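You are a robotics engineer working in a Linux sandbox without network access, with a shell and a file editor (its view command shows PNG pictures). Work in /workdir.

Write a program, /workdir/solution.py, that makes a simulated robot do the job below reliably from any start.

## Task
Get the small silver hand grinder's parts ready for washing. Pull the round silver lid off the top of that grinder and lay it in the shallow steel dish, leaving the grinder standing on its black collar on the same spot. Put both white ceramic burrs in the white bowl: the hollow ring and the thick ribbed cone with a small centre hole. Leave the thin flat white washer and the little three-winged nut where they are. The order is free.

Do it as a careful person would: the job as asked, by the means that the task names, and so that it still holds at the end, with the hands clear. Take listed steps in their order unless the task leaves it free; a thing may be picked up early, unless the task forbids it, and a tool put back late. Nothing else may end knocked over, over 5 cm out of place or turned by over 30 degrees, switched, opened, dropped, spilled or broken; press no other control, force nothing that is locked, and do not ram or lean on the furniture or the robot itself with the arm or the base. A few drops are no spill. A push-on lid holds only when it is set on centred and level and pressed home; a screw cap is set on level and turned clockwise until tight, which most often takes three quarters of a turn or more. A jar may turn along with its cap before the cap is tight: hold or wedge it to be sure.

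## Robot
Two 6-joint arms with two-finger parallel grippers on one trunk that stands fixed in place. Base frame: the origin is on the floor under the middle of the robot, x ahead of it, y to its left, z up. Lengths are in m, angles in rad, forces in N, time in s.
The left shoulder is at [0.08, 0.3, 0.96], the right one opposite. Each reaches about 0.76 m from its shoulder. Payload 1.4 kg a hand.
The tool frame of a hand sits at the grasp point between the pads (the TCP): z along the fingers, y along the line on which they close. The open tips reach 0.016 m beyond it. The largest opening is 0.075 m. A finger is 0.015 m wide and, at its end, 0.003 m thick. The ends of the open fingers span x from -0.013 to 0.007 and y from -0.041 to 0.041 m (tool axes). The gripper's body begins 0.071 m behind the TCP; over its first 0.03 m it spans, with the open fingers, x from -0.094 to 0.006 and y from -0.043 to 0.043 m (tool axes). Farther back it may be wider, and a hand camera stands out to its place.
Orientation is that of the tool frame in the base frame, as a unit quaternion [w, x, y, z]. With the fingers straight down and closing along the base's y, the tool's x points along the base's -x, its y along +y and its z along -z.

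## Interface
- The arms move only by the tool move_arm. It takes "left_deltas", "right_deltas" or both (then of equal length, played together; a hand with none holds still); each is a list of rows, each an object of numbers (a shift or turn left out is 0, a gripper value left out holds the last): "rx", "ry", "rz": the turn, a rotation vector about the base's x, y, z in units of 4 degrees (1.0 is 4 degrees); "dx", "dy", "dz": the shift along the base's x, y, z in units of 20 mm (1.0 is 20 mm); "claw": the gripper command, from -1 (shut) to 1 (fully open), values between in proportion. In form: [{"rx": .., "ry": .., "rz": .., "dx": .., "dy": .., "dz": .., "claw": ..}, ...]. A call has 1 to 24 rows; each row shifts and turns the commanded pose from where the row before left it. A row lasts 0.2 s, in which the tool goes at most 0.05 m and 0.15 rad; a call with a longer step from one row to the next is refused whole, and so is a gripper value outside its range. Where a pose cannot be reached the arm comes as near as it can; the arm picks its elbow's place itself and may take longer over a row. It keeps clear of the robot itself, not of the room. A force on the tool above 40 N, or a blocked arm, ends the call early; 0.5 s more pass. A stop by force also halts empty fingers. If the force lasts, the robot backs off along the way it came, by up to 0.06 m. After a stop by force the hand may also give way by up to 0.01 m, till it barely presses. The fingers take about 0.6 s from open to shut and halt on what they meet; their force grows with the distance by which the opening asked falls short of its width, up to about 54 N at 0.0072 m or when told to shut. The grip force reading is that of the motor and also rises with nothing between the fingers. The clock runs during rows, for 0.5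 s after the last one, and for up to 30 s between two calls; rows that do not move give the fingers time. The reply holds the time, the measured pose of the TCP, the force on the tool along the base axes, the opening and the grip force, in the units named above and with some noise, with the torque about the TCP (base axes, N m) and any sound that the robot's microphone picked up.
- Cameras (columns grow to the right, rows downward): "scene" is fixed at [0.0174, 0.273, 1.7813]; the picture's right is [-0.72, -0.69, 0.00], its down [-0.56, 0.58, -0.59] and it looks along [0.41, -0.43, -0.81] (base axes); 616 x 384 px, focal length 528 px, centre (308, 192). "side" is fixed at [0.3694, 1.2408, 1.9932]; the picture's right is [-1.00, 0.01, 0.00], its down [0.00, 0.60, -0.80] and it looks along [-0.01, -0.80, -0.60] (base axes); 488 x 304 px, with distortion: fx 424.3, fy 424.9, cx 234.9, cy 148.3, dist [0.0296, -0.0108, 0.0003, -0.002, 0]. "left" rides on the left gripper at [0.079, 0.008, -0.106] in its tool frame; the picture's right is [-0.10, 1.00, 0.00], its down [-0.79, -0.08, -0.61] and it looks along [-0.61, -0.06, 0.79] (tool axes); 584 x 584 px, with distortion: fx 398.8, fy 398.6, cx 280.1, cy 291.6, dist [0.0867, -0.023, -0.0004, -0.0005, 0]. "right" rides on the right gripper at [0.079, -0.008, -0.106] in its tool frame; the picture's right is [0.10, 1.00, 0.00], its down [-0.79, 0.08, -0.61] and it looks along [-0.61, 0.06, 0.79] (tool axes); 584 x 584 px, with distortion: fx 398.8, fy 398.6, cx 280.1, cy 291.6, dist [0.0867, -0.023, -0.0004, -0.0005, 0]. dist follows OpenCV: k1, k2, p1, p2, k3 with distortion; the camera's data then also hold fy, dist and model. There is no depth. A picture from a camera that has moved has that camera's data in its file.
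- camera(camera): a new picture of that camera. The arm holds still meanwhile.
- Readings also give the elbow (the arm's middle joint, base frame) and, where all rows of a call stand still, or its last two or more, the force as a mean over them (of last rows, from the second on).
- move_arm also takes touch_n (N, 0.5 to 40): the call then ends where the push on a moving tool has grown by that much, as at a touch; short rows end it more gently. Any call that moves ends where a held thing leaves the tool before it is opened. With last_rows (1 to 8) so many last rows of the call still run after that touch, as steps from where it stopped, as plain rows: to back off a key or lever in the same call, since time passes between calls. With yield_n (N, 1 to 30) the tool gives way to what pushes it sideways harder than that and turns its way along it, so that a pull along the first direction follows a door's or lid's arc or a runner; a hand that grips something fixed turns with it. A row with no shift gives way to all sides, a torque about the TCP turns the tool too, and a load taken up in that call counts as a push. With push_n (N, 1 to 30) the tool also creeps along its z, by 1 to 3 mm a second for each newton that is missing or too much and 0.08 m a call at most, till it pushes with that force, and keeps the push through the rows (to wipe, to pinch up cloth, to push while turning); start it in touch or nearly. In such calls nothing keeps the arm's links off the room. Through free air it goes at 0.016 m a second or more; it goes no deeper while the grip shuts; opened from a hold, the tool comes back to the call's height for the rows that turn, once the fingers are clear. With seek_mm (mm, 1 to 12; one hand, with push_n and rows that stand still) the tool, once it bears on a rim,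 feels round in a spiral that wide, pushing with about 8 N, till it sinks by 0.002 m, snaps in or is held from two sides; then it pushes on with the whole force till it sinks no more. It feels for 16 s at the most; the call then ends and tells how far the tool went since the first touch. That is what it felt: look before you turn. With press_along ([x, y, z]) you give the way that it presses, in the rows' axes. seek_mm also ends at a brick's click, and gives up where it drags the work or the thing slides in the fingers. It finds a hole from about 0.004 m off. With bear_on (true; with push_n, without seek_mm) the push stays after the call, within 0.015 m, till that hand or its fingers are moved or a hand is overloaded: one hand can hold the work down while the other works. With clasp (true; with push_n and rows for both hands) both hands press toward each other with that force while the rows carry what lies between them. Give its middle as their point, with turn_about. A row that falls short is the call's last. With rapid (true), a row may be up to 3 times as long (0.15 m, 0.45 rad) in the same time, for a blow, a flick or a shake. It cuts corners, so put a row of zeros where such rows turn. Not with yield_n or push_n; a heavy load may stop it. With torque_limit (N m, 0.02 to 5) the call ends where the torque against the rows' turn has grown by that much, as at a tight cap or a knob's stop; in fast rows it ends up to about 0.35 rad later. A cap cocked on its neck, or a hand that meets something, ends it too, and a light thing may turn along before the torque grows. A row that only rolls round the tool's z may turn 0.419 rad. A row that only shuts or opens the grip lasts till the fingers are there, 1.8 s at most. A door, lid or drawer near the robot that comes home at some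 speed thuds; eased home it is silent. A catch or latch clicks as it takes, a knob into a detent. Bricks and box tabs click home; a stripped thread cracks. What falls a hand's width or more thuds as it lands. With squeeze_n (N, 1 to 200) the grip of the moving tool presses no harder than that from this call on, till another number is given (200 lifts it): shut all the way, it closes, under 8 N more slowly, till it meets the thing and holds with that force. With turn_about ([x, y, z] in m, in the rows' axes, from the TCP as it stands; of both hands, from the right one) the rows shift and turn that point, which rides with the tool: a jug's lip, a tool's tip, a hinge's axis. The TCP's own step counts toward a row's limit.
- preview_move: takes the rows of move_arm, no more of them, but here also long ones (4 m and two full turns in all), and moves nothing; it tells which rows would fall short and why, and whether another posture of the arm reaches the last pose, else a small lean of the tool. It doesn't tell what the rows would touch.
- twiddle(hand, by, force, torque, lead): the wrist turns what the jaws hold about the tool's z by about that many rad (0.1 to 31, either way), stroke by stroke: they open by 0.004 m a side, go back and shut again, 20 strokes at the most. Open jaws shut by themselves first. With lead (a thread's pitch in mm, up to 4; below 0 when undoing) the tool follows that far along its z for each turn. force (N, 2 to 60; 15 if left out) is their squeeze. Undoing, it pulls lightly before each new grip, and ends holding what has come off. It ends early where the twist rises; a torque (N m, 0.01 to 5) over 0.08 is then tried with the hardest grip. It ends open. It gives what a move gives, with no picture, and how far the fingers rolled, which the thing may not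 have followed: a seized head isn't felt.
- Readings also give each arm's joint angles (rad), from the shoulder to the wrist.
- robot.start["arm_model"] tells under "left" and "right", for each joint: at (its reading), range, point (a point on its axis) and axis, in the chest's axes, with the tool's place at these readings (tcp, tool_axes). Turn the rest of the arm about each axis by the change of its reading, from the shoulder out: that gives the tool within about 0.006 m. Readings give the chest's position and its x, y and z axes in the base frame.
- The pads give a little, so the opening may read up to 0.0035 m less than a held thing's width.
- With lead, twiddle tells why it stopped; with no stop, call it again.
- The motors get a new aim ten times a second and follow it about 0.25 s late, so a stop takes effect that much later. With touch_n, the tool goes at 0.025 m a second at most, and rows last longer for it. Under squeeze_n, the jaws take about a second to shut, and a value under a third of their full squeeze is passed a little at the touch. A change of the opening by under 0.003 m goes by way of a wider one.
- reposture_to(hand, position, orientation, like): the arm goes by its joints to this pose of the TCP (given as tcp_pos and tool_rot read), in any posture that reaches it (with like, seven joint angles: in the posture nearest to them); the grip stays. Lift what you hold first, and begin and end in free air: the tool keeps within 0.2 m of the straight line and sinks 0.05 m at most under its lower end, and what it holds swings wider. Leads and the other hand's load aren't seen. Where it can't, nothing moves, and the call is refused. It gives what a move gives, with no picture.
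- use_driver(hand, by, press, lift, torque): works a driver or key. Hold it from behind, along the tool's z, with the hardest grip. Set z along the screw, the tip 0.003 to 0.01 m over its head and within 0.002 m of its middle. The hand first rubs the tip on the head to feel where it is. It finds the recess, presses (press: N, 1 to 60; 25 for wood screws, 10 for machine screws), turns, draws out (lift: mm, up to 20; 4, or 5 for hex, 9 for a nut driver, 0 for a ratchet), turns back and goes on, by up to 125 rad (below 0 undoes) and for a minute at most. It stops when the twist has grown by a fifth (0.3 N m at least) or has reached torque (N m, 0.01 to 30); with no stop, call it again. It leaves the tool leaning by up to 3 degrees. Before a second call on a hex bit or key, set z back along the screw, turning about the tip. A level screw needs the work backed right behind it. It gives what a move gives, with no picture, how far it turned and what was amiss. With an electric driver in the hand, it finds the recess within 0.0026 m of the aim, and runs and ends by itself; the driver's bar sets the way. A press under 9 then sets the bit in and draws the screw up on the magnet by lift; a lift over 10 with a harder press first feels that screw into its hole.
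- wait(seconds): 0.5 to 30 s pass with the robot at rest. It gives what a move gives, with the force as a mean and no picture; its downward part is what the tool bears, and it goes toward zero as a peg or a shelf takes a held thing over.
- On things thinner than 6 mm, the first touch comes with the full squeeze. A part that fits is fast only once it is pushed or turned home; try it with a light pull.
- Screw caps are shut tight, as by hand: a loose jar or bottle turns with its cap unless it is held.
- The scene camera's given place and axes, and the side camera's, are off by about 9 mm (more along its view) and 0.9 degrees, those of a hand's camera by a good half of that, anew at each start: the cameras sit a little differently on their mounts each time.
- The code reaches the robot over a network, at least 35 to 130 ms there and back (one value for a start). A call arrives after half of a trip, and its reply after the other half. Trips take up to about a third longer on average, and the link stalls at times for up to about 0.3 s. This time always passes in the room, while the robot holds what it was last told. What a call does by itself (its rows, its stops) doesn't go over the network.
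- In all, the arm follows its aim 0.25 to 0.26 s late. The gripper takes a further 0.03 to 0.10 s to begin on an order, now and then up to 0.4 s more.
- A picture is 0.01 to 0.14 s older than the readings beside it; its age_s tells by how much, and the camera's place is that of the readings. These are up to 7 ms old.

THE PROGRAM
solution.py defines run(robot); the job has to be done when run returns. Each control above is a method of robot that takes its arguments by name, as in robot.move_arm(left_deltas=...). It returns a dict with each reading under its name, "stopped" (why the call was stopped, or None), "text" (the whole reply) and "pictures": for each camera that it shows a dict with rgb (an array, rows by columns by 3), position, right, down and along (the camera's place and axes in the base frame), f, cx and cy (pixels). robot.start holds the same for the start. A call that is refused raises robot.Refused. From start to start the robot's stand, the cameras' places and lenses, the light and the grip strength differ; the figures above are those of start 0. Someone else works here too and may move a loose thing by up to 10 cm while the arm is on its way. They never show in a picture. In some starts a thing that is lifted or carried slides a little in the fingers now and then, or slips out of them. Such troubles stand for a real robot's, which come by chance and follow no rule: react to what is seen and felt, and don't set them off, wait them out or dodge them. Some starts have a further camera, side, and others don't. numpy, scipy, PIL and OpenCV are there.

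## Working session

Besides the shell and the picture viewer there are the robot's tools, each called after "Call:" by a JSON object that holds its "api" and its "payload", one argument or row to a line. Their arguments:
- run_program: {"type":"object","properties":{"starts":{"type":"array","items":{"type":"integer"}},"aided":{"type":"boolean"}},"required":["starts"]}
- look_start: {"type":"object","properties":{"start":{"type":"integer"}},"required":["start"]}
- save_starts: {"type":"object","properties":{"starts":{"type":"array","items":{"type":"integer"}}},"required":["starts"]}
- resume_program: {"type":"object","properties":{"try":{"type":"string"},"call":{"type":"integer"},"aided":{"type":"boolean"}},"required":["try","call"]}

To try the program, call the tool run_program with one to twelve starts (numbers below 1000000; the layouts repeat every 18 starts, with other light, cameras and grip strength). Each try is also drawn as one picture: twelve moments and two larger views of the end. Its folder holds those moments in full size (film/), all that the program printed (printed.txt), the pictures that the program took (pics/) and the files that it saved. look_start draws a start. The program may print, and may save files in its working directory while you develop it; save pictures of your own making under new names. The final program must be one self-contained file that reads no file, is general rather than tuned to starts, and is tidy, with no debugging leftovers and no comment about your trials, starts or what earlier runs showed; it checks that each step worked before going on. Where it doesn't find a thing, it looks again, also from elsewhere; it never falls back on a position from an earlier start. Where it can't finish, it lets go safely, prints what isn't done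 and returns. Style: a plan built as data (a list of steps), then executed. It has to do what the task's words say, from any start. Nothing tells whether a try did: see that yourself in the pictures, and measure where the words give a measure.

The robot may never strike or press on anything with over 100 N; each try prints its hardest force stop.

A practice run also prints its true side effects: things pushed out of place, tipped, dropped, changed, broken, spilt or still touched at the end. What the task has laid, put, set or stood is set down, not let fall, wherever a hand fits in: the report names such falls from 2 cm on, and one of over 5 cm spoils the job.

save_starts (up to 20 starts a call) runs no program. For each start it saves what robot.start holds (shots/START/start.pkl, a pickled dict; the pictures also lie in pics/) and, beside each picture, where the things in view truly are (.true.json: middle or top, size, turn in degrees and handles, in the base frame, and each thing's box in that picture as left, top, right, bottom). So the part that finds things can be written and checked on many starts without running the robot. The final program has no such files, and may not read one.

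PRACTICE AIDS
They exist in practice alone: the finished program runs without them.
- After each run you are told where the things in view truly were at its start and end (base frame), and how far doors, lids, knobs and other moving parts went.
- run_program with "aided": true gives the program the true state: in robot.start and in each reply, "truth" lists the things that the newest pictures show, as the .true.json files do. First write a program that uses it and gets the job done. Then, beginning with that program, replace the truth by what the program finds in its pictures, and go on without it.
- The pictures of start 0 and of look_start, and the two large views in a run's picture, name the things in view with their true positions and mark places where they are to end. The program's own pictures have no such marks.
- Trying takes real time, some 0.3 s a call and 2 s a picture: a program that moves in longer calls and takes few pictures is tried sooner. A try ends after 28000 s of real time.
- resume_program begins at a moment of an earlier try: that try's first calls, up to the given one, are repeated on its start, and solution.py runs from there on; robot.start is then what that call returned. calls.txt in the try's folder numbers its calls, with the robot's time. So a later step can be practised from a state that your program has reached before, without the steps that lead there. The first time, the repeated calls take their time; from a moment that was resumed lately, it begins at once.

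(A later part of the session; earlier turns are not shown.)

```bash
cd /workdir/dev; wc -l p1_vision.py p2_world.py p3_arm.py p4_job.py logger.py; cat p4_job.py
```

```text
  400 p1_vision.py
  184 p2_world.py
  183 p3_arm.py
  759 p4_job.py
  130 logger.py
 1656 total
from p3_arm import *  #DEV


def cloud(*parts):
    """Points all over convex parts, each given by its corners in mm."""
    points = np.vstack([np.linspace(a, b, int(np.linalg.norm(np.subtract(a, b)) / 2) + 2)
                        for part in parts for a, b in combinations(part, 2)])
    corners = np.vstack(parts)
    return np.vstack([corners, points[np.unique(np.rint(points / 6), axis=0, return_index=True)[1]]]) * MM


# Cuts through a finger: x of its back edge, z there and at its straight edge, and its thickness.
CUTS = ((-7, 12, 16, 3), (-29, -14, -14, 8), (-45, -32, -32, 16), (-88, -54, -54, 23))
FINGER_CLOUD = cloud(*[[(x, y, z) for back, z_back, z_edge, thick in pair for x, z in ((back, z_back), (7, z_edge)) for y in (0, thick)]
                       for pair in zip(CUTS, CUTS[1:])])
TIP = np.array([7, 0, 16]) * MM
FROM_WRIST = np.array([44, 0, 240]) * MM    # the way from the wrist's hinge to the tool
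WRIST_PLAY = 0.7 * DEG, 2.5 * DEG           # how far it nods unread between two looks: mostly, and at times


def palm_cloud(lens):
    housing = np.array(list(product((-11, 11), (-11, 11), (-24, 0)))) @ turn([0, -37.5 * DEG, 0]).T
    return cloud(list(product((-94, 6), (-43, 43), (-66, -88))), list(product((-72, -16), (-26, 26), (-88, -200))),
                 [(0, 0, -118), lens / MM + [0, 0, -12]], housing + lens / MM)


# How a thing is taken: the point of the pads on its axis, the height of the tips over its foot, its width and the squeeze.
Grip = namedtuple('Grip', 'pad tips width squeeze')
GRIPS = {'ring': Grip(np.array([1, 0, 7]) * MM, 3 * MM, 38 * MM, 20),
         'cone': Grip(np.array([1, 0, 7]) * MM, 3 * MM, 28 * MM, 20),
         'lid': Grip(np.array([1, 0, 7]) * MM, 3 * MM, 47 * MM, 25),
         'grinder': Grip(np.array([1, 0, 11]) * MM, 45 * MM, 46.5 * MM, 200)}
LID_FOOT = 93 * MM          # on the grinder
PULL_GRIP = Grip(np.array([7, 0, 12]) * MM, LID_FOOT + 6.5 * MM, 47 * MM, 200)    # lower, the tips pinch the body too
HOLD_PITCH = 65 * DEG       # steeper, the holding fingers stand in the way of the pulling ones
SKIM = 10 * MM              # how high the grinder is carried
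GAP = 14 * MM               # how much wider than a thing the fingers are opened for it
BERTH = 0.04                # the room kept on long moves, over which the readings' error changes
HOVER, CLEAR, NEAR = 0.07, 0.045, 0.025   # counted back along the fingers: the first look, the straight stretch, the last look


def gripping(grip, foot, yaw, pitch):
    axes = leaning(*np.broadcast_arrays(yaw, pitch))
    return pose_of(foot - (axes @ grip.pad) * [1, 1, 0] + UP * (grip.tips - (axes @ TIP)[..., 2:]), axes)


def heading(way):
    return np.arctan2(way[..., 1], way[..., 0])


def misfit(pose, goal, play):
    """By how many times its play a pose misses a goal. play: what may be missed along the hand, across it and upward."""
    return np.abs(difference(pose, goal)[:3] @ turn(UP * heading(goal[:3, 2])) / play).max()


def narrowed(room, measure):
    """Rooms cut down to a further measure, which is taken only where there is some room left."""
    room, good = room.copy(), np.flatnonzero(room > 0)
    for some in np.array_split(good, len(good) // 300 + 1) if len(good) else ():
        room[some] = np.minimum(room[some], measure(some))
    return room


def cheapest(poses, costs, judge, enough):
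    """The pose with the most room less cost, and that merit. judge() gives the room at some poses."""
    best, merit = None, -np.inf
    for some in np.array_split(np.argsort(costs), len(costs) // 120 + 1):
        if enough - costs[some[0]] <= merit:
            break
        room = np.minimum(judge(poses[some]), enough)
        merits = np.where(room > 2 * MM, room - costs[some], -np.inf)
        if merits.max() > merit:
            best, merit = poses[some[merits.argmax()]], merits.max()
    return best, merit


def toll(room):
    return np.where(room > 3 * MM, (0.015 / np.clip(room, 3 * MM, 0.03)) ** 2, np.inf)


class Job:
    """What the robot knows and does. The left hand holds the grinder, the right one pulls its lid."""

    def __init__(self, robot):
        self.left, self.right = self.arms = [Arm(robot, name, self.hear) for name in ('left', 'right')]
        self.world = World([arm.eye for arm in self.arms])
        self.palms = {arm: palm_cloud(arm.eye.told[0]) for arm in self.arms}
        self.looked = {arm: arm.read for arm in self.arms}
        self.wood = []          # spots seen to be on the table
        self.loads = {}         # for a hand, the name of what it holds and the pose of that in the tool frame
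        self.inside = {}        # for a thing, the vessel that it lies in
        self.lost = set()       # things that got away and have not been seen since
        self.unsure = set()     # things that are not where the pictures could confirm them
        self.lid_on = True
        self.higher = 0.0       # how much higher the lid is taken since it has held fast
        self.home = None        # the grinder's pose before it was touched
        self.away = False       # whether it has been carried off from there

    def hear(self, reply):
        for arm in self.arms:
            arm.note(reply)
        for arm, (name, _) in list(self.loads.items()):
            if arm.opening < 0.008:
                self.lose(name, self.held_pose(arm)[:3, 3])
                del self.loads[arm]
                raise Trouble(f'the {name} has slipped from the {arm.name} hand')

    def lose(self, name, place):
        self.world.put(name, np.r_[place[:2], TABLE], (0.03, 0.03, MM))
        self.world.known.discard(name)
        self.lost.add(name)

    def holder(self, name):
        return next((arm for arm, load in self.loads.items() if load[0] == name), None)

    def free_arms(self, spot):
        return sorted(set(self.arms) - set(self.loads), key=lambda arm: np.linalg.norm(spot - arm.links.points[0]))

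    # Seeing

    def masked(self, arm, picture):
        view = View(picture)
        for part in both_fingers(FINGER, arm.opening) + [GRIPPER]:
            view.hide(arm.eye.from_tool(part))
        if arm in self.loads:
            if self.loads[arm][0] != 'grinder':
                self.watch_load(arm, view)
            view.hide(arm.eye.from_tool(self.load_cloud(arm)))
        return view

    def take_in(self, pictures, wanted):
        """Updates the world from a picture of each of some hands."""
        world, views, plays, seen = self.world, {}, {}, {}
        for arm, picture in pictures.items():
            views[arm.eye] = self.masked(arm, picture)
            read = pose_of(*arm.eye.reading(views[arm.eye]))
            way, swing = np.linalg.norm(difference(self.looked[arm], read).reshape(2, 3), axis=1)
            self.looked[arm], across = read, read[:3, 1]
            world.loosen(arm.name, np.diag(np.repeat([MM + 0.02 * way + 0.005 * swing, 0.3 * DEG + 0.04 * way + 0.035 * swing], 3)))
            plays[arm.name] = np.r_[cross(across, read[:3, :3] @ FROM_WRIST), across][None]
        away = [name for name, _ in self.loads.values() if name not in wanted] + list(self.inside)
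        for play in WRIST_PLAY:
            for name, way in plays.items():
                world.loosen(name, way * play)
            seen.update(world.study(views, wanted, away + list(seen)))
            if world.known.intersection(wanted) <= set(seen):
                break
        for arm in self.arms:
            arm.error = world[arm.name]
        LOG.looked(self, list(pictures)[-1], None, seen)  #DEV
        return seen

    def look(self, arm, *wanted):
        self.picture = arm.photo()
        return self.take_in({arm: self.picture}, wanted)

    def watch_load(self, arm, view):
        """Measures how far a small thing has slid down in the fingers."""
        name, pose = self.loads[arm]
        shape, (axis, foot) = self.world.shapes[name], (np.linalg.inv(pose_of(*arm.eye.mount)) @ pose)[:3, 2:].T
        fits = [Sighting(view, shape, foot - slide * MM * axis, axis) for slide in (0, 4, 8)]
        fit = max(fits, key=lambda fit: fit.score() - 15 * np.linalg.norm(fit.foot - foot))
        if fit.score() > 0.5:
            rise = np.linalg.lstsq(np.c_[fit.x[:3], -axis], foot + axis * shape.height / 2, rcond=None)[0][1]
            self.loads[arm] = name, shifted(pose, pose[:3, 2] * rise)
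            print('   slid', name, round(fit.score(), 2), round(rise * 1e3, 1))  #DEV

    def seek(self, name):
        """Looks for a thing from one place after another, first where it was and then all over the table."""
        spots = [self.world[name]] * 3 if name in self.world.known | self.lost else []
        spots += [np.r_[TABLE_MIDDLE + [x, y], TABLE] for x, y in ((0, 0.1), (0, -0.1), (-0.1, 0.25), (-0.1, -0.25))]
        for count, spot in enumerate(spots):
            if count == len(spots) - 4:
                self.world.forget(name)
            arm = (self.free_arms(spot) or [self.right])[-(count == 1)]
            yaw = heading(arm.outward(spot)) + (-1) ** (count // 2) * 20 * DEG
            try:
                self.travel(arm, self.within_reach(arm, pose_of(spot + turn(UP * yaw) @ [-0.07, 0, 0.15], leaning(yaw, 20 * DEG))))
            except NoWay:
                continue
            if arm not in self.loads:
                arm.claw(WIDEST)
            found = name in self.look(arm, name)
            self.travel(arm, self.rest(arm))
            if found:
                self.lost.discard(name)
                return True
        if name in self.lost:
            self.lose(name, spots[0])
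        return False

    def contains(self, arm, vessel, name):
        """Looks down into a vessel, and tells whether a thing is to be seen in it."""
        spot = self.world[vessel]
        poses = pose_of(spot + UP * 0.11, leaning(np.full(5, heading(arm.outward(spot))), np.arange(20, 41, 5) * DEG))
        self.travel(arm, self.within_reach(arm, poses[np.minimum(arm.slack(poses), 0.008).argmax()]))
        fit = self.look(arm, vessel).get(vessel)
        print('   contains', name)  #DEV
        return fit and shows_mark(self.masked(arm, self.picture), fit.foot + 0.019 * fit.axis, fit.axis, MARKS[name])

    def lid_shows(self):
        """Whether the hand that holds the grinder sees the lid on top of it."""
        picture = self.left.photo()
        self.watch_grinder(picture)
        axis, foot = (np.linalg.inv(pose_of(*self.left.eye.mount)) @ self.loads[self.left][1])[:3, 2:].T
        view = View(picture)
        clear = [view.snap(*LID_EDGE.outline(foot + proud * axis, axis)[:2], 8)[2].mean() for proud in (0, 4 * MM)]
        print('   lid edge', np.round(clear, 2))  #DEV
        return max(clear) > 0.55

    def sight_lid(self, guess, span):
        """The pose of the lid on the held grinder. The right hand's error is set so that the lid has the place guessed."""
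        arm = self.right
        view = self.masked(arm, arm.photo())
        place, axes = arm.eye.pose(view, arm.error)
        fit = comb(view, NECK, (guess[:3, 3] - LID_FOOT * guess[:3, 2] - place) @ axes, guess[:3, 2] @ axes, span)
        print('   neck', round(fit.score(), 2))  #DEV
        if fit.score() < 0.5:
            raise Trouble('the lid is not to be seen on the grinder')
        pose = shifted(arm.pose, guess[:3, 3] - place - axes @ (fit.foot + LID_FOOT * fit.axis))
        arm.wait(0.5)
        arm.error = difference(arm.read, pose)
        return pose_of(guess[:3, 3], turn(cross(UP, axes @ fit.axis)))

    def watch_grinder(self, picture):
        """Measures how the grinder sits in the holding hand."""
        view, pose, mount = View(picture), self.loads[self.left][1], pose_of(*self.left.eye.mount)
        fits = []
        for swing, slide in product((0, -7, 7, -14, 14), (0, -5, 5, -10, 10, -16)):
            guess = np.linalg.inv(mount) @ pose_of(0, turn([0, swing * DEG, 0])) @ pose @ pose_of(UP * slide * MM, np.eye(3))
            fits.append(Sighting(view, HELD_GRINDER, guess[:3, 3], guess[:3, 2]))
            if fits[-1].score() > 0.7:
                break
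        fit = max(fits, key=Sighting.score)
        if fit.score() > 0.45:
            self.loads[self.left] = 'grinder', self.in_hand(fit.match(self.standing), pose)
        now = self.held_pose(self.left)  #DEV
        print('   held %.2f' % fit.score(), len(fits), 'in hand', fmt(difference(self.first_hold, self.loads[self.left][1])), 'foot', np.round((now[:3, 3] - self.home[:3, 3]) * 1e3, 1), 'tilt', np.round(now[:2, 2] / DEG, 2), LOG.true('grinder'))  #DEV
        return fit.score() > 0.45

    def in_hand(self, fit, guess):
        """A pose in the left tool's frame, shifted and tilted onto a sighting."""
        place, axes = self.left.eye.mount
        return pose_of(place + axes @ fit.foot, turn(cross(guess[:3, 2], axes @ fit.axis)) @ guess[:3, :3])

    def gauge_grinder(self):
        """The held grinder's shift and tilt from how it stood, measured against the picture that was taken then."""
        arm, picture, mount = self.left, self.left.photo(), pose_of(*self.left.eye.mount)
        guess = difference(np.eye(4), np.linalg.inv(self.home_camera) @ moved(arm.read, self.home_error) @ mount)
        camera = self.home_camera @ moved(np.eye(4), self.backdrop.locate(View(picture), guess))
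        arm.error = difference(arm.read, camera @ np.linalg.inv(mount))
        print('   backdrop', fmt(arm.error - self.home_error), 'lead', fmt(arm.lead - self.home_lead))  #DEV
        self.watch_grinder(picture)
        return difference(self.home, self.held_pose(arm))

    # Planning

    def held_pose(self, arm):
        return arm.pose @ self.loads[arm][1]

    def holding(self, poses):
        """The left hand's poses that bring the grinder into the given ones."""
        return poses @ np.linalg.inv(self.loads[self.left][1])

    def load_cloud(self, arm):
        name, pose = self.loads[arm]
        return placed(self.world.shapes[name].solid(np.array([MM, 0, 0]), UP) - [MM, 0, 0], pose)

    def hand_cloud(self, arm, opening):
        return np.vstack(both_fingers(FINGER_CLOUD, opening) + [self.palms[arm]])

    def room(self, arm, poses, opening, ignore=()):
        """For each pose, the least distance from the hand and its load to the table, the things and the other hand."""
        world, other = self.world, self.arms[arm is self.left]
        points = self.hand_cloud(arm, opening)
        bonus = np.zeros(len(points))
        if arm in self.loads:
            load = self.load_cloud(arm)
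            points, bonus = np.vstack([points, load]), np.r_[bonus, np.full(len(load), 4 * MM)]
        points = placed(points, poses)
        room = np.inf if 'table' in ignore else 0.7 * (placed(self.palms[arm], poses)[..., 2].min(1) - TABLE)
        held = {name: self.held_pose(each)[:3, 3] for each, (name, _) in self.loads.items()}
        for name in world.known - set(ignore) - set(self.loads.get(arm, ())[:1]):
< truncated lines 291-462 >
...der'])[0] <= 0:
            raise NoWay('the right hand cannot get at the lid')
        self.travel(arm, self.lookout(arm, seat @ grip))
        arm.claw(opening)
        for back, span in ((NEAR, 0.024), (0, 0.012), (0, 0.006), (0, 0.006), (0, 0.006)):
            seat = self.sight_lid(seat, span)
            there = backed(seat @ grip, back)
            print('   lid miss', np.round(difference(there, arm.pose)[:3] @ turn(UP * heading(there[:3, 2])) * 1e3, 1), 'tilt', np.round(seat[:2, 2] / DEG, 1), 'error', fmt(arm.error))  #DEV
            if misfit(arm.pose, there, play) < 1.5:
                return seat
            if misfit(arm.pose, there, play) > 4:
                arm.move(*([backed(there, CLEAR - NEAR)] if back else []), there, stride=0.008 if back else 0.004)
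            self.settle(arm, there, np.maximum(play, 0.15 * back))
        raise Trouble('the right hand does not come to rest at the lid')

    def withdraw(self, arm, distance=HOVER):
        """Backs out along the fingers."""
        straight = backed(arm.pose, distance - HOVER + CLEAR)
        arm.move(straight, self.within_reach(arm, backed(straight, HOVER - CLEAR)), stride=0.01)

    def grasp(self, arm, name, grip, pose):
        """Shuts the fingers on a thing that has the given pose in the tool frame."""
        opening = arm.opening
        arm.claw(0, squeeze_n=grip.squeeze)
        print('  grasp', name, arm.opening)  #DEV
        if not (0.01 if name in self.world.fallen else grip.width - 0.005) < arm.opening < grip.width + 0.002:
            arm.claw(opening)
            self.withdraw(arm)
            raise Trouble(f'the {name} is not between the fingers')
        self.loads[arm] = name, shifted(pose, [0, -pose[1, 3], 0])

    def release(self, arm, opening):
        name = self.loads[arm][0]
        self.world.put(name, self.held_pose(arm)[:3, 3], (0.004, 0.004, 0.002))
        del self.loads[arm]
        arm.claw(opening)

    def stow(self, arm):
        """Takes an empty hand out of the way, unless it is so already."""
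        if arm not in self.loads and np.linalg.norm(difference(arm.pose, self.rest(arm))[:3]) > 0.04:
            if self.room(arm, arm.pose[None], arm.opening)[0] < 0.02 or arm.pose[2, 3] < TABLE + 0.05:
                self.withdraw(arm)
            self.travel(arm, self.rest(arm))
            arm.claw(WIDEST)
            self.look(arm)

    def carry(self, way):
        """Takes the grinder along a way, upright and just clear of the table."""
        arm = self.left
        for part in np.split(way, np.arange(1, len(way), 5)):
            poses = self.holding(shifted(part, UP * SKIM))
            arm.move(*poses, stride=0.008)
            self.settle(arm, poses[-1], np.array([5, 5, 3]) * MM)
            self.watch_grinder(arm.photo())

    def pick(self, name, vessel):
        """Takes up a thing with the hand that gets at it best and also reaches its vessel."""
        def merit(arm):
            spot = self.world[vessel] + UP * 0.02
            reach = arm.slack(pose_of(spot, leaning(np.full(5, heading(arm.outward(spot))), np.arange(10, 51, 10) * DEG))).max()
            return self.choose_grip(arm, name)[1] - (reach < 0)

        arm, grip = max(self.free_arms(self.world[name]), key=merit), GRIPS[name]
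        self.stow(self.arms[arm is self.left])
        self.approach(arm, name, lambda: self.choose_grip(arm, name)[0], grip.width + GAP, np.array([2, 2.5, 1.5]) * MM)
        arm.photo()  #DEV
        self.grasp(arm, name, grip, np.linalg.inv(arm.pose) @ pose_of(self.world[name], np.eye(3)))
        arm.move(shifted(arm.pose, UP * 0.012), stride=0.008)
        self.withdraw(arm, HOVER - 0.01)
        return arm

    def set_down(self, arm):
        """Puts a load that cannot go where it belongs on the nearest free spot of the table."""
        spots = self.held_pose(arm)[:3, 3] * [1, 1, 0] + np.stack(grid(*[np.arange(-0.2, 0.21, 0.04)] * 2, TABLE), 1)
        free = np.min([self.world.shapes[name].distance(spots - self.world[name]) for name in self.world.known - {self.loads[arm][0]}], 0)
        for spot in sorted(spots[(free > 0.05) & (self.inland(spots) > 0.04)], key=lambda spot: np.linalg.norm(spot - arm.pose[:3, 3])):
            goal = self.choose_release(arm, spot)[0]
            if goal is not None:
                self.travel(arm, self.lookout(arm, goal))
                self.look(arm)
                arm.move(backed(goal, CLEAR), goal, stride=0.006)
                self.release(arm, arm.opening + 0.008)
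                return self.withdraw(arm)

    def lay(self, arm, vessel):
        name, floor = self.loads[arm][0], UP * self.world.shapes[vessel].wall
        self.approach(arm, vessel, lambda: self.choose_release(arm, self.world[vessel] + floor)[0], None, np.array([3, 3, 4]) * MM)
        arm.photo()  #DEV
        self.release(arm, arm.opening + 0.008)
        self.inside[name] = vessel
        self.withdraw(arm)

    # Steps

    def survey(self):
        """Each hand finds its camera's mount from its own fingers, and looks over the table's near edge and then across it."""
        near, needed = {}, {'bowl', 'grinder', 'dish', 'ring', 'cone'}
        for arm in self.arms:
            steep, views, openings = leaning(0, 12 * DEG), [], []
            arm.move(pose_of(np.r_[arm.pose[:2, 3], 1.05], steep), pose_of(np.r_[self.rest(arm)[:2, 3], 1.06], steep))
            for opening in (0.038, WIDEST):
                arm.claw(opening)
                near[arm] = arm.photo()
                views.append(View(near[arm]))
                openings.append(arm.opening)
            fit = arm.eye.calibrate(views, openings)
            print('  calibrated', fit)  #DEV
            arm.move(self.rest(arm))
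        for pictures in ({arm: arm.photo() for arm in self.arms}, near):
            self.take_in(pictures, (needed | {'cup', 'washer'}) - self.world.known)
            self.wood += [self.world.wood(arm.eye, self.masked(arm, picture)) for arm, picture in pictures.items()]
        for name in needed - self.world.known:
            self.seek(name)

    def put_away(self, name, vessel):
        if name in self.lost:
            over = np.linalg.norm(self.world[name] - self.world[vessel]) < 0.09
            arm = self.free_arms(self.world[vessel])[0]
            landed = over and self.contains(arm, vessel, name)
            self.stow(arm)
            self.world.fallen.add(name)
            if landed or not self.seek(name) and over:
                self.inside[name] = vessel
                self.lost.discard(name)
                self.unsure |= set() if landed else {name}
                return
        for each in (name, vessel):
            if each not in self.world.known and not self.seek(each):
                raise Trouble(f'the {each} is not to be seen')
        arm = self.holder(name) or self.pick(name, vessel)
        self.lay(arm, vessel)
        if not self.contains(arm, vessel, name):
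            self.lose(name, self.world[self.inside.pop(name)])
            raise Trouble(f'the {name} is not to be seen in the {vessel}')

    def hold_grinder(self):
        arm, grip = self.left, GRIPS['grinder']
        self.stow(self.right)
        if 'grinder' not in self.world.known and not self.seek('grinder'):
            raise Trouble('the grinder is not to be seen')
        self.approach(arm, 'grinder', self.choose_hold, WIDEST, np.array([1.5, 1.5, 2.5]) * MM)
        fit = self.look(arm, 'grinder').get('grinder')
        if not fit or np.linalg.norm(self.world['grinder'] - self.way[0][:3, 3]) > 0.012:
            raise Trouble('the grinder is not between the fingers')
        self.standing = fit = Sighting(View(self.picture), HELD_GRINDER, fit.foot, fit.axis)
        view = self.masked(arm, self.picture)
        for part in both_fingers(FINGER, grip.width) + both_fingers(FINGER, 0.06):
            view.hide(arm.eye.from_tool(part))
        view.hide(SHAPES['grinder'].solid(fit.foot, fit.axis), 10)
        self.backdrop = Backdrop(view, fit.foot, fit.axis)
        self.way = shifted(self.way, self.world['grinder'] - self.way[0][:3, 3])
        self.home = self.way[0]
        pose = self.in_hand(fit, np.linalg.inv(arm.pose) @ self.home)
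        hand = self.home @ np.linalg.inv(pose)
        self.home_error, self.home_camera = difference(arm.read, hand), hand @ pose_of(*arm.eye.mount)
        self.first_hold = pose  #DEV
        self.grasp(arm, 'grinder', grip, pose)
        self.home_lead = arm.lead
        print('  home error', fmt(self.home_error - arm.error), 'lead', fmt(self.home_lead))  #DEV
        self.away = True

    def pull_lid(self):
        holder, arm, opening = self.left, self.right, PULL_GRIP.width + GAP

        def parted():
            return (np.linalg.inv(self.held_pose(holder)) @ self.held_pose(arm))[2, 3]

        self.carry(self.way[self.progress():])
        if 'lid' in self.lost and not self.lid_shows():
            return self.uncover()
        self.lost.discard('lid')
        seat = self.reach_lid(gripping(PULL_GRIP, UP * (self.higher - LID_FOOT), *self.pull), opening)
        self.grasp(arm, 'lid', PULL_GRIP, np.linalg.inv(arm.pose) @ seat)
        seated, lead, level = parted(), arm.lead, {each: each.pose for each in self.arms}
        for _ in range(20):
            for each, rise in ((holder, 0), (arm, 0.006)):
                each.nudge(np.r_[UP * rise, 0.8 * difference(each.pose, level[each])[3:]])
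            print('  pull', round((parted() - seated) * 1e3, 1), fmt(difference(level[holder], holder.pose)), fmt(difference(level[arm], arm.pose)), arm.force, holder.force, arm.opening, 'pop' in arm.reply['text'])  #DEV
            if parted() - seated > 0.016:
                break
        else:
            arm.nudge(lead - arm.lead)
        arm.wait(1)
        if parted() - seated < 0.013:
            self.higher = min(self.higher + MM, 2 * MM)
            arm.move(level[arm], stride=0.004)
            del self.loads[arm]
            arm.claw(opening)
            raise Trouble('the lid does not come off')
        arm.move(shifted(level[arm], UP * max(arm.pose[2, 3] - level[arm][2, 3], holder.pose[2, 3] - level[holder][2, 3] + 0.025)), stride=0.008)
        self.withdraw(arm, HOVER - 0.01)
        holder.move(level[holder], stride=0.004)
        self.uncover()

    def uncover(self):
        self.lid_on, self.world.shapes['grinder'] = False, OPEN_GRINDER
        if self.holder('lid'):
            self.world.known.add('lid')
        elif 'lid' not in self.lost:
            self.lose('lid', self.held_pose(self.left)[:3, 3])

    def progress(self):
        """How far the grinder is along its way."""
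        return np.linalg.norm(difference(self.way, self.held_pose(self.left)) * np.repeat([1, 0.1], 3), axis=1).argmin()

    def return_grinder(self):
        self.stow(self.right)
        self.carry(self.way[self.progress()::-1])
        self.away = False

    def stand_grinder(self):
        """The grinder balances on the tip of its shaft: it is let go only when it is plumb, the table bears it,
        and the arm's joints are as relaxed as before they took its weight, so that the hand does not spring away."""
        arm = self.left
        self.gauge_grinder()
        for tries in range(12):
            goal = self.holding(self.home)
            arm.move(goal, stride=0.003)
            for nudges in range(8):
                miss = difference(self.held_pose(arm), self.home)
                if np.linalg.norm(miss[3:5]) < 0.4 * DEG and miss[2] > -1.5 * MM:
                    break
                arm.nudge(0.7 * difference(arm.pose, goal))
            print('  level', nudges, fmt(-miss))  #DEV
            arm.nudge(self.home_lead - arm.lead)
            arm.wait(0.7)
            miss = self.gauge_grinder()
            if np.linalg.norm(miss[3:5]) < (0.6 + 0.08 * tries) * DEG and miss[2] < (0.8 + 0.15 * tries) * MM:
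                break
        p0 = arm.pose  #DEV
        self.release(arm, WIDEST)
        arm.wait(1.5)
        print('  RELEASED', tries, fmt(miss), 'jump', fmt(difference(p0, arm.pose)))  #DEV
        self.unsure.add('grinder')
        self.withdraw(arm)
        seen = self.look(arm, 'grinder')
        self.stow(arm)
        if ('grinder' in seen or self.seek('grinder')) and np.linalg.norm(self.world['grinder'] - self.home[:3, 3]) < 0.02:
            self.unsure.remove('grinder')

    def recover(self):
        """Lets what was stopped come to rest, and takes the empty hands out of the way."""
        self.left.wait(1.5)
        for arm in self.arms:
            self.stow(arm)

    def give_up(self):
        for arm, (name, _) in list(self.loads.items()):
            if name != 'grinder':
                self.set_down(arm)
                self.stow(arm)

    def finish(self):
        if self.holder('grinder'):
            arm = self.left
            self.unsure.add('grinder')
            arm.move(shifted(arm.pose, UP * (self.home[2, 3] - self.held_pose(arm)[2, 3])), stride=0.003)
            self.release(arm, WIDEST)
        for arm in self.arms:
            self.stow(arm)


def fmt(d): return np.round(d * np.repeat([1e3, 1 / DEG], 3), 1)  #DEV


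Step = namedtuple('Step', 'words due action')
PLAN = [
    Step('find the things', lambda job: not job.wood, Job.survey),
    Step('put the ring burr in the bowl', lambda job: 'ring' not in job.inside, lambda job: job.put_away('ring', 'bowl')),
    Step('put the cone burr in the bowl', lambda job: 'cone' not in job.inside, lambda job: job.put_away('cone', 'bowl')),
    Step('hold the grinder', lambda job: job.lid_on and not job.holder('grinder'), Job.hold_grinder),
    Step('pull the lid off', lambda job: job.lid_on and job.holder('grinder'), Job.pull_lid),
    Step('lay the lid in the dish', lambda job: job.holder('lid') or not (job.lid_on or job.loads or 'lid' in job.inside),
         lambda job: job.put_away('lid', 'dish')),
    Step('bring the grinder back', lambda job: job.holder('grinder') and job.away, Job.return_grinder),
    Step('stand the grinder on its spot', lambda job: job.holder('grinder') and not job.away, Job.stand_grinder),
]
ROUNDS, ATTEMPTS = 3, 2


def run(robot):
    def attempt(action):
        try:
            action(job)
            return True
        except (Trouble, robot.Refused) as trouble:
            print(f'Trouble: {trouble}.')
            return False

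    job = Job(robot)
    for step in PLAN * ROUNDS:
        if LOG.skips(step.words): continue  #DEV
        for _ in range(ATTEMPTS):
            if step.due(job): LOG.step(job, step.words)  #DEV
            if not step.due(job) or attempt(step.action):
                break
            any(attempt(Job.recover) for _ in range(3))
        else:
            attempt(Job.give_up)
    attempt(Job.finish)
    for step in PLAN:
        if step.due(job):
            print(f'Not done: {step.words}.')
    for name in sorted(job.unsure):
        print(f'Not confirmed: that the {name} is where it belongs.')
```

```bash
cd /workdir/dev; sed -n 288,466p p4_job.py
```

```text
        if other.name not in ignore:
            tree = cKDTree(placed(self.hand_cloud(other, other.opening), other.pose))
            room = np.minimum(room, tree.query(points, distance_upper_bound=BERTH)[0].min(1))
        return room

    def way_in(self, arm, poses, opening, ignore=()):
        """The room and the arm's slack on the last stretch to each pose, whichever is less."""
        room = np.full(len(poses), np.inf)
        for back in (0, CLEAR, 0.015, 0.03):
            room = narrowed(room, lambda some: arm.slack(backed(poses[some], back)) + 0.05 * back)
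            room = narrowed(room, lambda some: self.room(arm, backed(poses[some], back), opening, ignore) + 0.05 * back)
        return room

    def choose_grip(self, arm, name):
        grip, foot = GRIPS[name], self.world[name]
        swing, pitch = grid(np.arange(-84, 85, 6) * DEG, np.arange(10, 56, 3) * DEG)
        poses = gripping(grip, foot, heading(arm.outward(foot)) + swing, pitch)
        costs = 0.004 * np.abs(swing) + 0.012 * np.abs(pitch - 22 * DEG)
        return cheapest(poses, costs, lambda poses: self.way_in(arm, poses, grip.width + GAP, [name]), 0.02)

    def choose_release(self, arm, floor):
        """A pose from which the load is let go, as level and as close over a spot as the hand can bring it."""
        swing, pitch, ahead, rise = grid(np.arange(-45, 46, 15) * DEG, np.arange(10, 61, 4) * DEG,
                                         np.arange(0, 13, 4) * MM, np.arange(2, 33, 3) * MM)
        yaw = heading(arm.outward(floor)) + swing
        axes = leaning(yaw, pitch)
        load = self.load_cloud(arm) @ np.swapaxes(axes, 1, 2)
        place = floor - load.mean(1) * [1, 1, 0] + np.c_[ahead * np.cos(yaw), ahead * np.sin(yaw), rise - load[..., 2].min(1)]
        tilt = np.arccos(np.clip(axes[:, 2] @ self.loads[arm][1][:3, 2], -1, 1))
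        costs = 0.002 * np.abs(swing) + 0.006 * tilt + 0.1 * ahead + 0.25 * rise
        return cheapest(pose_of(place, axes), costs, lambda poses: self.way_in(arm, poses, arm.opening + 0.008), 0.007)

    def inland(self, spots):
        """How far spots lie inside the part of the table that has been seen."""
        edges = ConvexHull(np.vstack(self.wood)).equations
        return -(spots[:, :2] @ edges[:, :2].T + edges[:, 2]).max(1)

    def choose_hold(self):
        """A grip on the grinder, and the way from there to a place where the other hand can come from the opposite side."""
        left, right, grip = self.left, self.right, GRIPS['grinder']
        steps = np.stack(grid(np.arange(-22, 5), np.arange(-12, 13), np.arange(-22, 5)), 1)
        spots, yaws = self.world['grinder'] + steps * [0.01, 0.01, 0], steps[:, 2] * 5 * DEG
        holds, first = gripping(grip, spots, yaws, HOLD_PITCH), np.flatnonzero(~steps[:, :2].any(1))
        inland = np.where(steps[:, :2].any(1), self.inland(spots) - 0.025, np.inf)
        slack = narrowed(np.where(inland > 0, np.inf, 0), lambda some: 0.5 * left.slack(holds[some]))
        self.loads[left] = 'grinder', np.linalg.inv(holds[0]) @ pose_of(spots[0], np.eye(3))
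        room = narrowed(np.where(slack > 0, np.inf, 0), lambda some: self.room(left, holds[some], grip.width, ['right', 'table']))
        del self.loads[left]
        tolls, source = toll(slack) + toll(room) + 0.3 * toll(inland), len(steps)
        a, b = cKDTree(steps).query_pairs(1.8, output_type='ndarray').T
        prices = np.r_[np.linalg.norm(steps[a] - steps[b], axis=1) * np.maximum(tolls[a], tolls[b]),
                       15 * (tolls[first] + toll(self.way_in(left, holds[first], WIDEST, ['grinder', 'right', 'table'])))]
        graph = coo_matrix((prices, (np.r_[a, first], np.r_[b, np.full(len(first), source)])), (source + 1,) * 2)
        costs, before = dijkstra(graph, False, source, True)
        last, apart, pitch = grid(np.flatnonzero(costs[:-1] < np.inf), np.array([180, 175, 170]) * DEG, np.array([45, 55]) * DEG)
        pulls = gripping(PULL_GRIP, spots[last] + UP * SKIM, yaws[last] + apart, pitch)
        reach = np.where(yaws[last] < -60 * DEG, np.inf, 0)
        for tried in (backed(pulls, CLEAR), shifted(pulls, UP * 0.06)):
            reach = narrowed(reach, lambda some: right.slack(tried[some]))
        costs = costs[last] + 10 * tolls[last] + 30 * toll(reach) + 50 * (np.pi - apart) + 10 * pitch
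        if not np.isfinite(costs).any():
            return None
        best = costs.argmin()
        way = [last[best]]
        while before[way[0]] != source:
            way.insert(0, before[way[0]])
        self.way, self.pull = pose_of(spots[way], turn(np.outer(yaws[way], UP))), (yaws[last[best]] + apart[best], pitch[best])
        print('  pull plan', round(costs[best]), np.round(spots[way[-1]], 3), 'yaws', round(yaws[way[0]] / DEG), round(yaws[way[-1]] / DEG), np.array(self.pull) / DEG, 'reach', round(reach[best], 3), 'slack', np.round(2e3 * slack[way][[0, -1]]), round(2e3 * slack[way].min()), 'room', np.round(1e3 * room[way][[0, -1]]), round(1e3 * room[way].min()), 'inland', round(inland[way[-1]] + 0.025, 3), len(way))  #DEV
        return holds[way[0]]

    # Moving

    @staticmethod
    def within_reach(arm, pose):
        poses = shifted(pose, np.outer(np.arange(0, -0.25, -0.005), arm.outward(pose[:3, 3])))
        return poses[np.minimum(arm.slack(poses), 0.008).argmax()]

    def lookout(self, arm, goal):
        """A pose behind a goal from which to look at it, raised until the hand can safely arrive there."""
        for rise in np.arange(0, 0.05, 0.005):
            pose = self.within_reach(arm, shifted(backed(goal, HOVER), UP * rise))
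            if self.room(arm, pose[None], arm.opening)[0] > 0.9 * BERTH:
                break
        return pose

    def rest(self, arm):
        side = 1 if arm is self.left else -1
        return pose_of([0.36, 0.23 * side, 1.12], leaning(-30 * DEG * side, 28 * DEG))

    def travel(self, arm, goal):
        """Goes to a pose, over the things if they are in the way."""
        start, options = arm.pose, []
        for rise in np.arange(0, 0.2, 0.02):
            top = min(start[2, 3], goal[2, 3]) + rise
            corners = [self.within_reach(arm, shifted(pose, UP * (top - pose[2, 3]))) for pose in (start, goal) if top > pose[2, 3]]
            way = track([start, *corners, goal], 0.012)
            room, count = self.room(arm, way, arm.opening), np.arange(len(way))
            wanted = np.minimum(np.minimum(min(room[0], 0.02) + 0.002 * count, room[-1] + 0.002 * count[::-1]), BERTH)
            slack = arm.slack(way)
            lack = np.max(wanted - room) if slack.min() > min(slack[0], 0) - 3 * MM else np.inf
            options.append((max(lack, 2 * MM), rise, room[2:].min(initial=room[-1]) - min(room[0] - 2 * MM, 0), corners))
            if lack <= 2 * MM:
                break
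        lack, rise, least, corners = min(options)
        print('   travel', arm.name, round(lack, 3), rise, round(least, 3))  #DEV
        if lack > 0.012 or least <= 0:
            raise NoWay(f'there is no free way for the {arm.name} arm')
        arm.move(*corners, goal, stride=0.02 if arm in self.loads else 0.03)

    @staticmethod
    def settle(arm, goal, play, push=0.03):
        """Creeps to a goal against the joints' friction, and gives up where an aim so far beyond it does not help."""
        easy = arm.lead - arm.drag
        for tries in range(10):
            if misfit(arm.pose, goal, play) < 1 and min(play) < 2 * MM:
                arm.wait(0.7)
            if misfit(arm.pose, goal, play) < 1:
                break
            if np.linalg.norm((arm.lead - easy)[:3]) > push:
                print('  BLOCKED')  #DEV
                arm.nudge(easy - arm.lead)
                break
            miss = difference(arm.pose, goal)
            arm.nudge(miss * min(0.8, 0.004 / np.linalg.norm(miss[:3])))
        print('  settle', tries, np.round(difference(arm.pose, goal)[:3] @ turn(UP * heading(goal[:3, 2])) * -1e3, 1))  #DEV
        return misfit(arm.pose, goal, play) < 2

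    def approach(self, arm, name, choose, opening, play):
        """Brings the hand to a pose at a thing, looking on the way and choosing anew where the thing has moved."""
        goal = None
        for _ in range(5):
            goal, spot = choose() if goal is None else goal, self.world[name].copy()
            if goal is None:
                raise NoWay(f'the {arm.name} hand cannot get at the {name}')
            print('  goal', name, np.round(goal[:3, 3], 3), 'yaw', round(heading(goal[:3, 2]) / DEG), 'pitch', round(np.arccos(-goal[2, 2]) / DEG))  #DEV
            self.travel(arm, self.lookout(arm, goal))
            if opening and abs(arm.opening - opening) > 3 * MM:
                arm.claw(opening)
            seen = self.look(arm, name)
            if name not in seen:
                self.travel(arm, self.rest(arm))
                if not self.seek(name):
                    raise Trouble(f'the {name} is not to be seen')
                goal = None
                continue
            first, goal, spot = goal, choose(), self.world[name].copy()
            if goal is None or np.linalg.norm(difference(first, goal) * np.repeat([1, 0.1], 3)) > 0.025:
                continue
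            for back in (NEAR, 0):
                there = backed(shifted(goal, self.world[name] - spot), back)
                arm.move(*([backed(there, CLEAR - NEAR)] if back else []), there, stride=0.008 if back else 0.004)
                if not self.settle(arm, there, np.maximum(play, 0.15 * back), 0.017 if arm in self.loads and not back else 0.03):
                    break
                if not back:
                    return
                seen = self.look(arm, name)
                if np.linalg.norm(self.world[name] - spot) > 0.012 or (opening and name not in seen):
                    break
            self.withdraw(arm, HOVER - back)
            goal = None
        raise Trouble(f'the {arm.name} hand does not come to rest at the {name}')

    def reach_lid(self, grip, opening):
        """Brings the right hand to a grip on the lid of the held grinder, by what its camera shows. Gives the lid's pose."""
        arm, play = self.right, np.array([1.5, 2, 0.8]) * MM
        seat = pose_of(placed(UP[None] * LID_FOOT, self.held_pose(self.left))[0], np.eye(3))
        print('   pull room', round(self.room(arm, (seat @ grip)[None], opening, ['grinder'])[0] * 1e3, 1))  #DEV
        if self.room(arm, (seat @ grip)[None], opening, ['grinder'])[0] <= 0:
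            raise NoWay('the right hand cannot get at the lid')
        self.travel(arm, self.lookout(arm, seat @ grip))
        arm.claw(opening)
        for back, span in ((NEAR, 0.024), (0, 0.012), (0, 0.006), (0, 0.006), (0, 0.006)):
            seat = self.sight_lid(seat, span)
            there = backed(seat @ grip, back)
            print('   lid miss', np.round(difference(there, arm.pose)[:3] @ turn(UP * heading(there[:3, 2])) * 1e3, 1), 'tilt', np.round(seat[:2, 2] / DEG, 1), 'error', fmt(arm.error))  #DEV
            if misfit(arm.pose, there, play) < 1.5:
                return seat
            if misfit(arm.pose, there, play) > 4:
                arm.move(*([backed(there, CLEAR - NEAR)] if back else []), there, stride=0.008 if back else 0.004)
```

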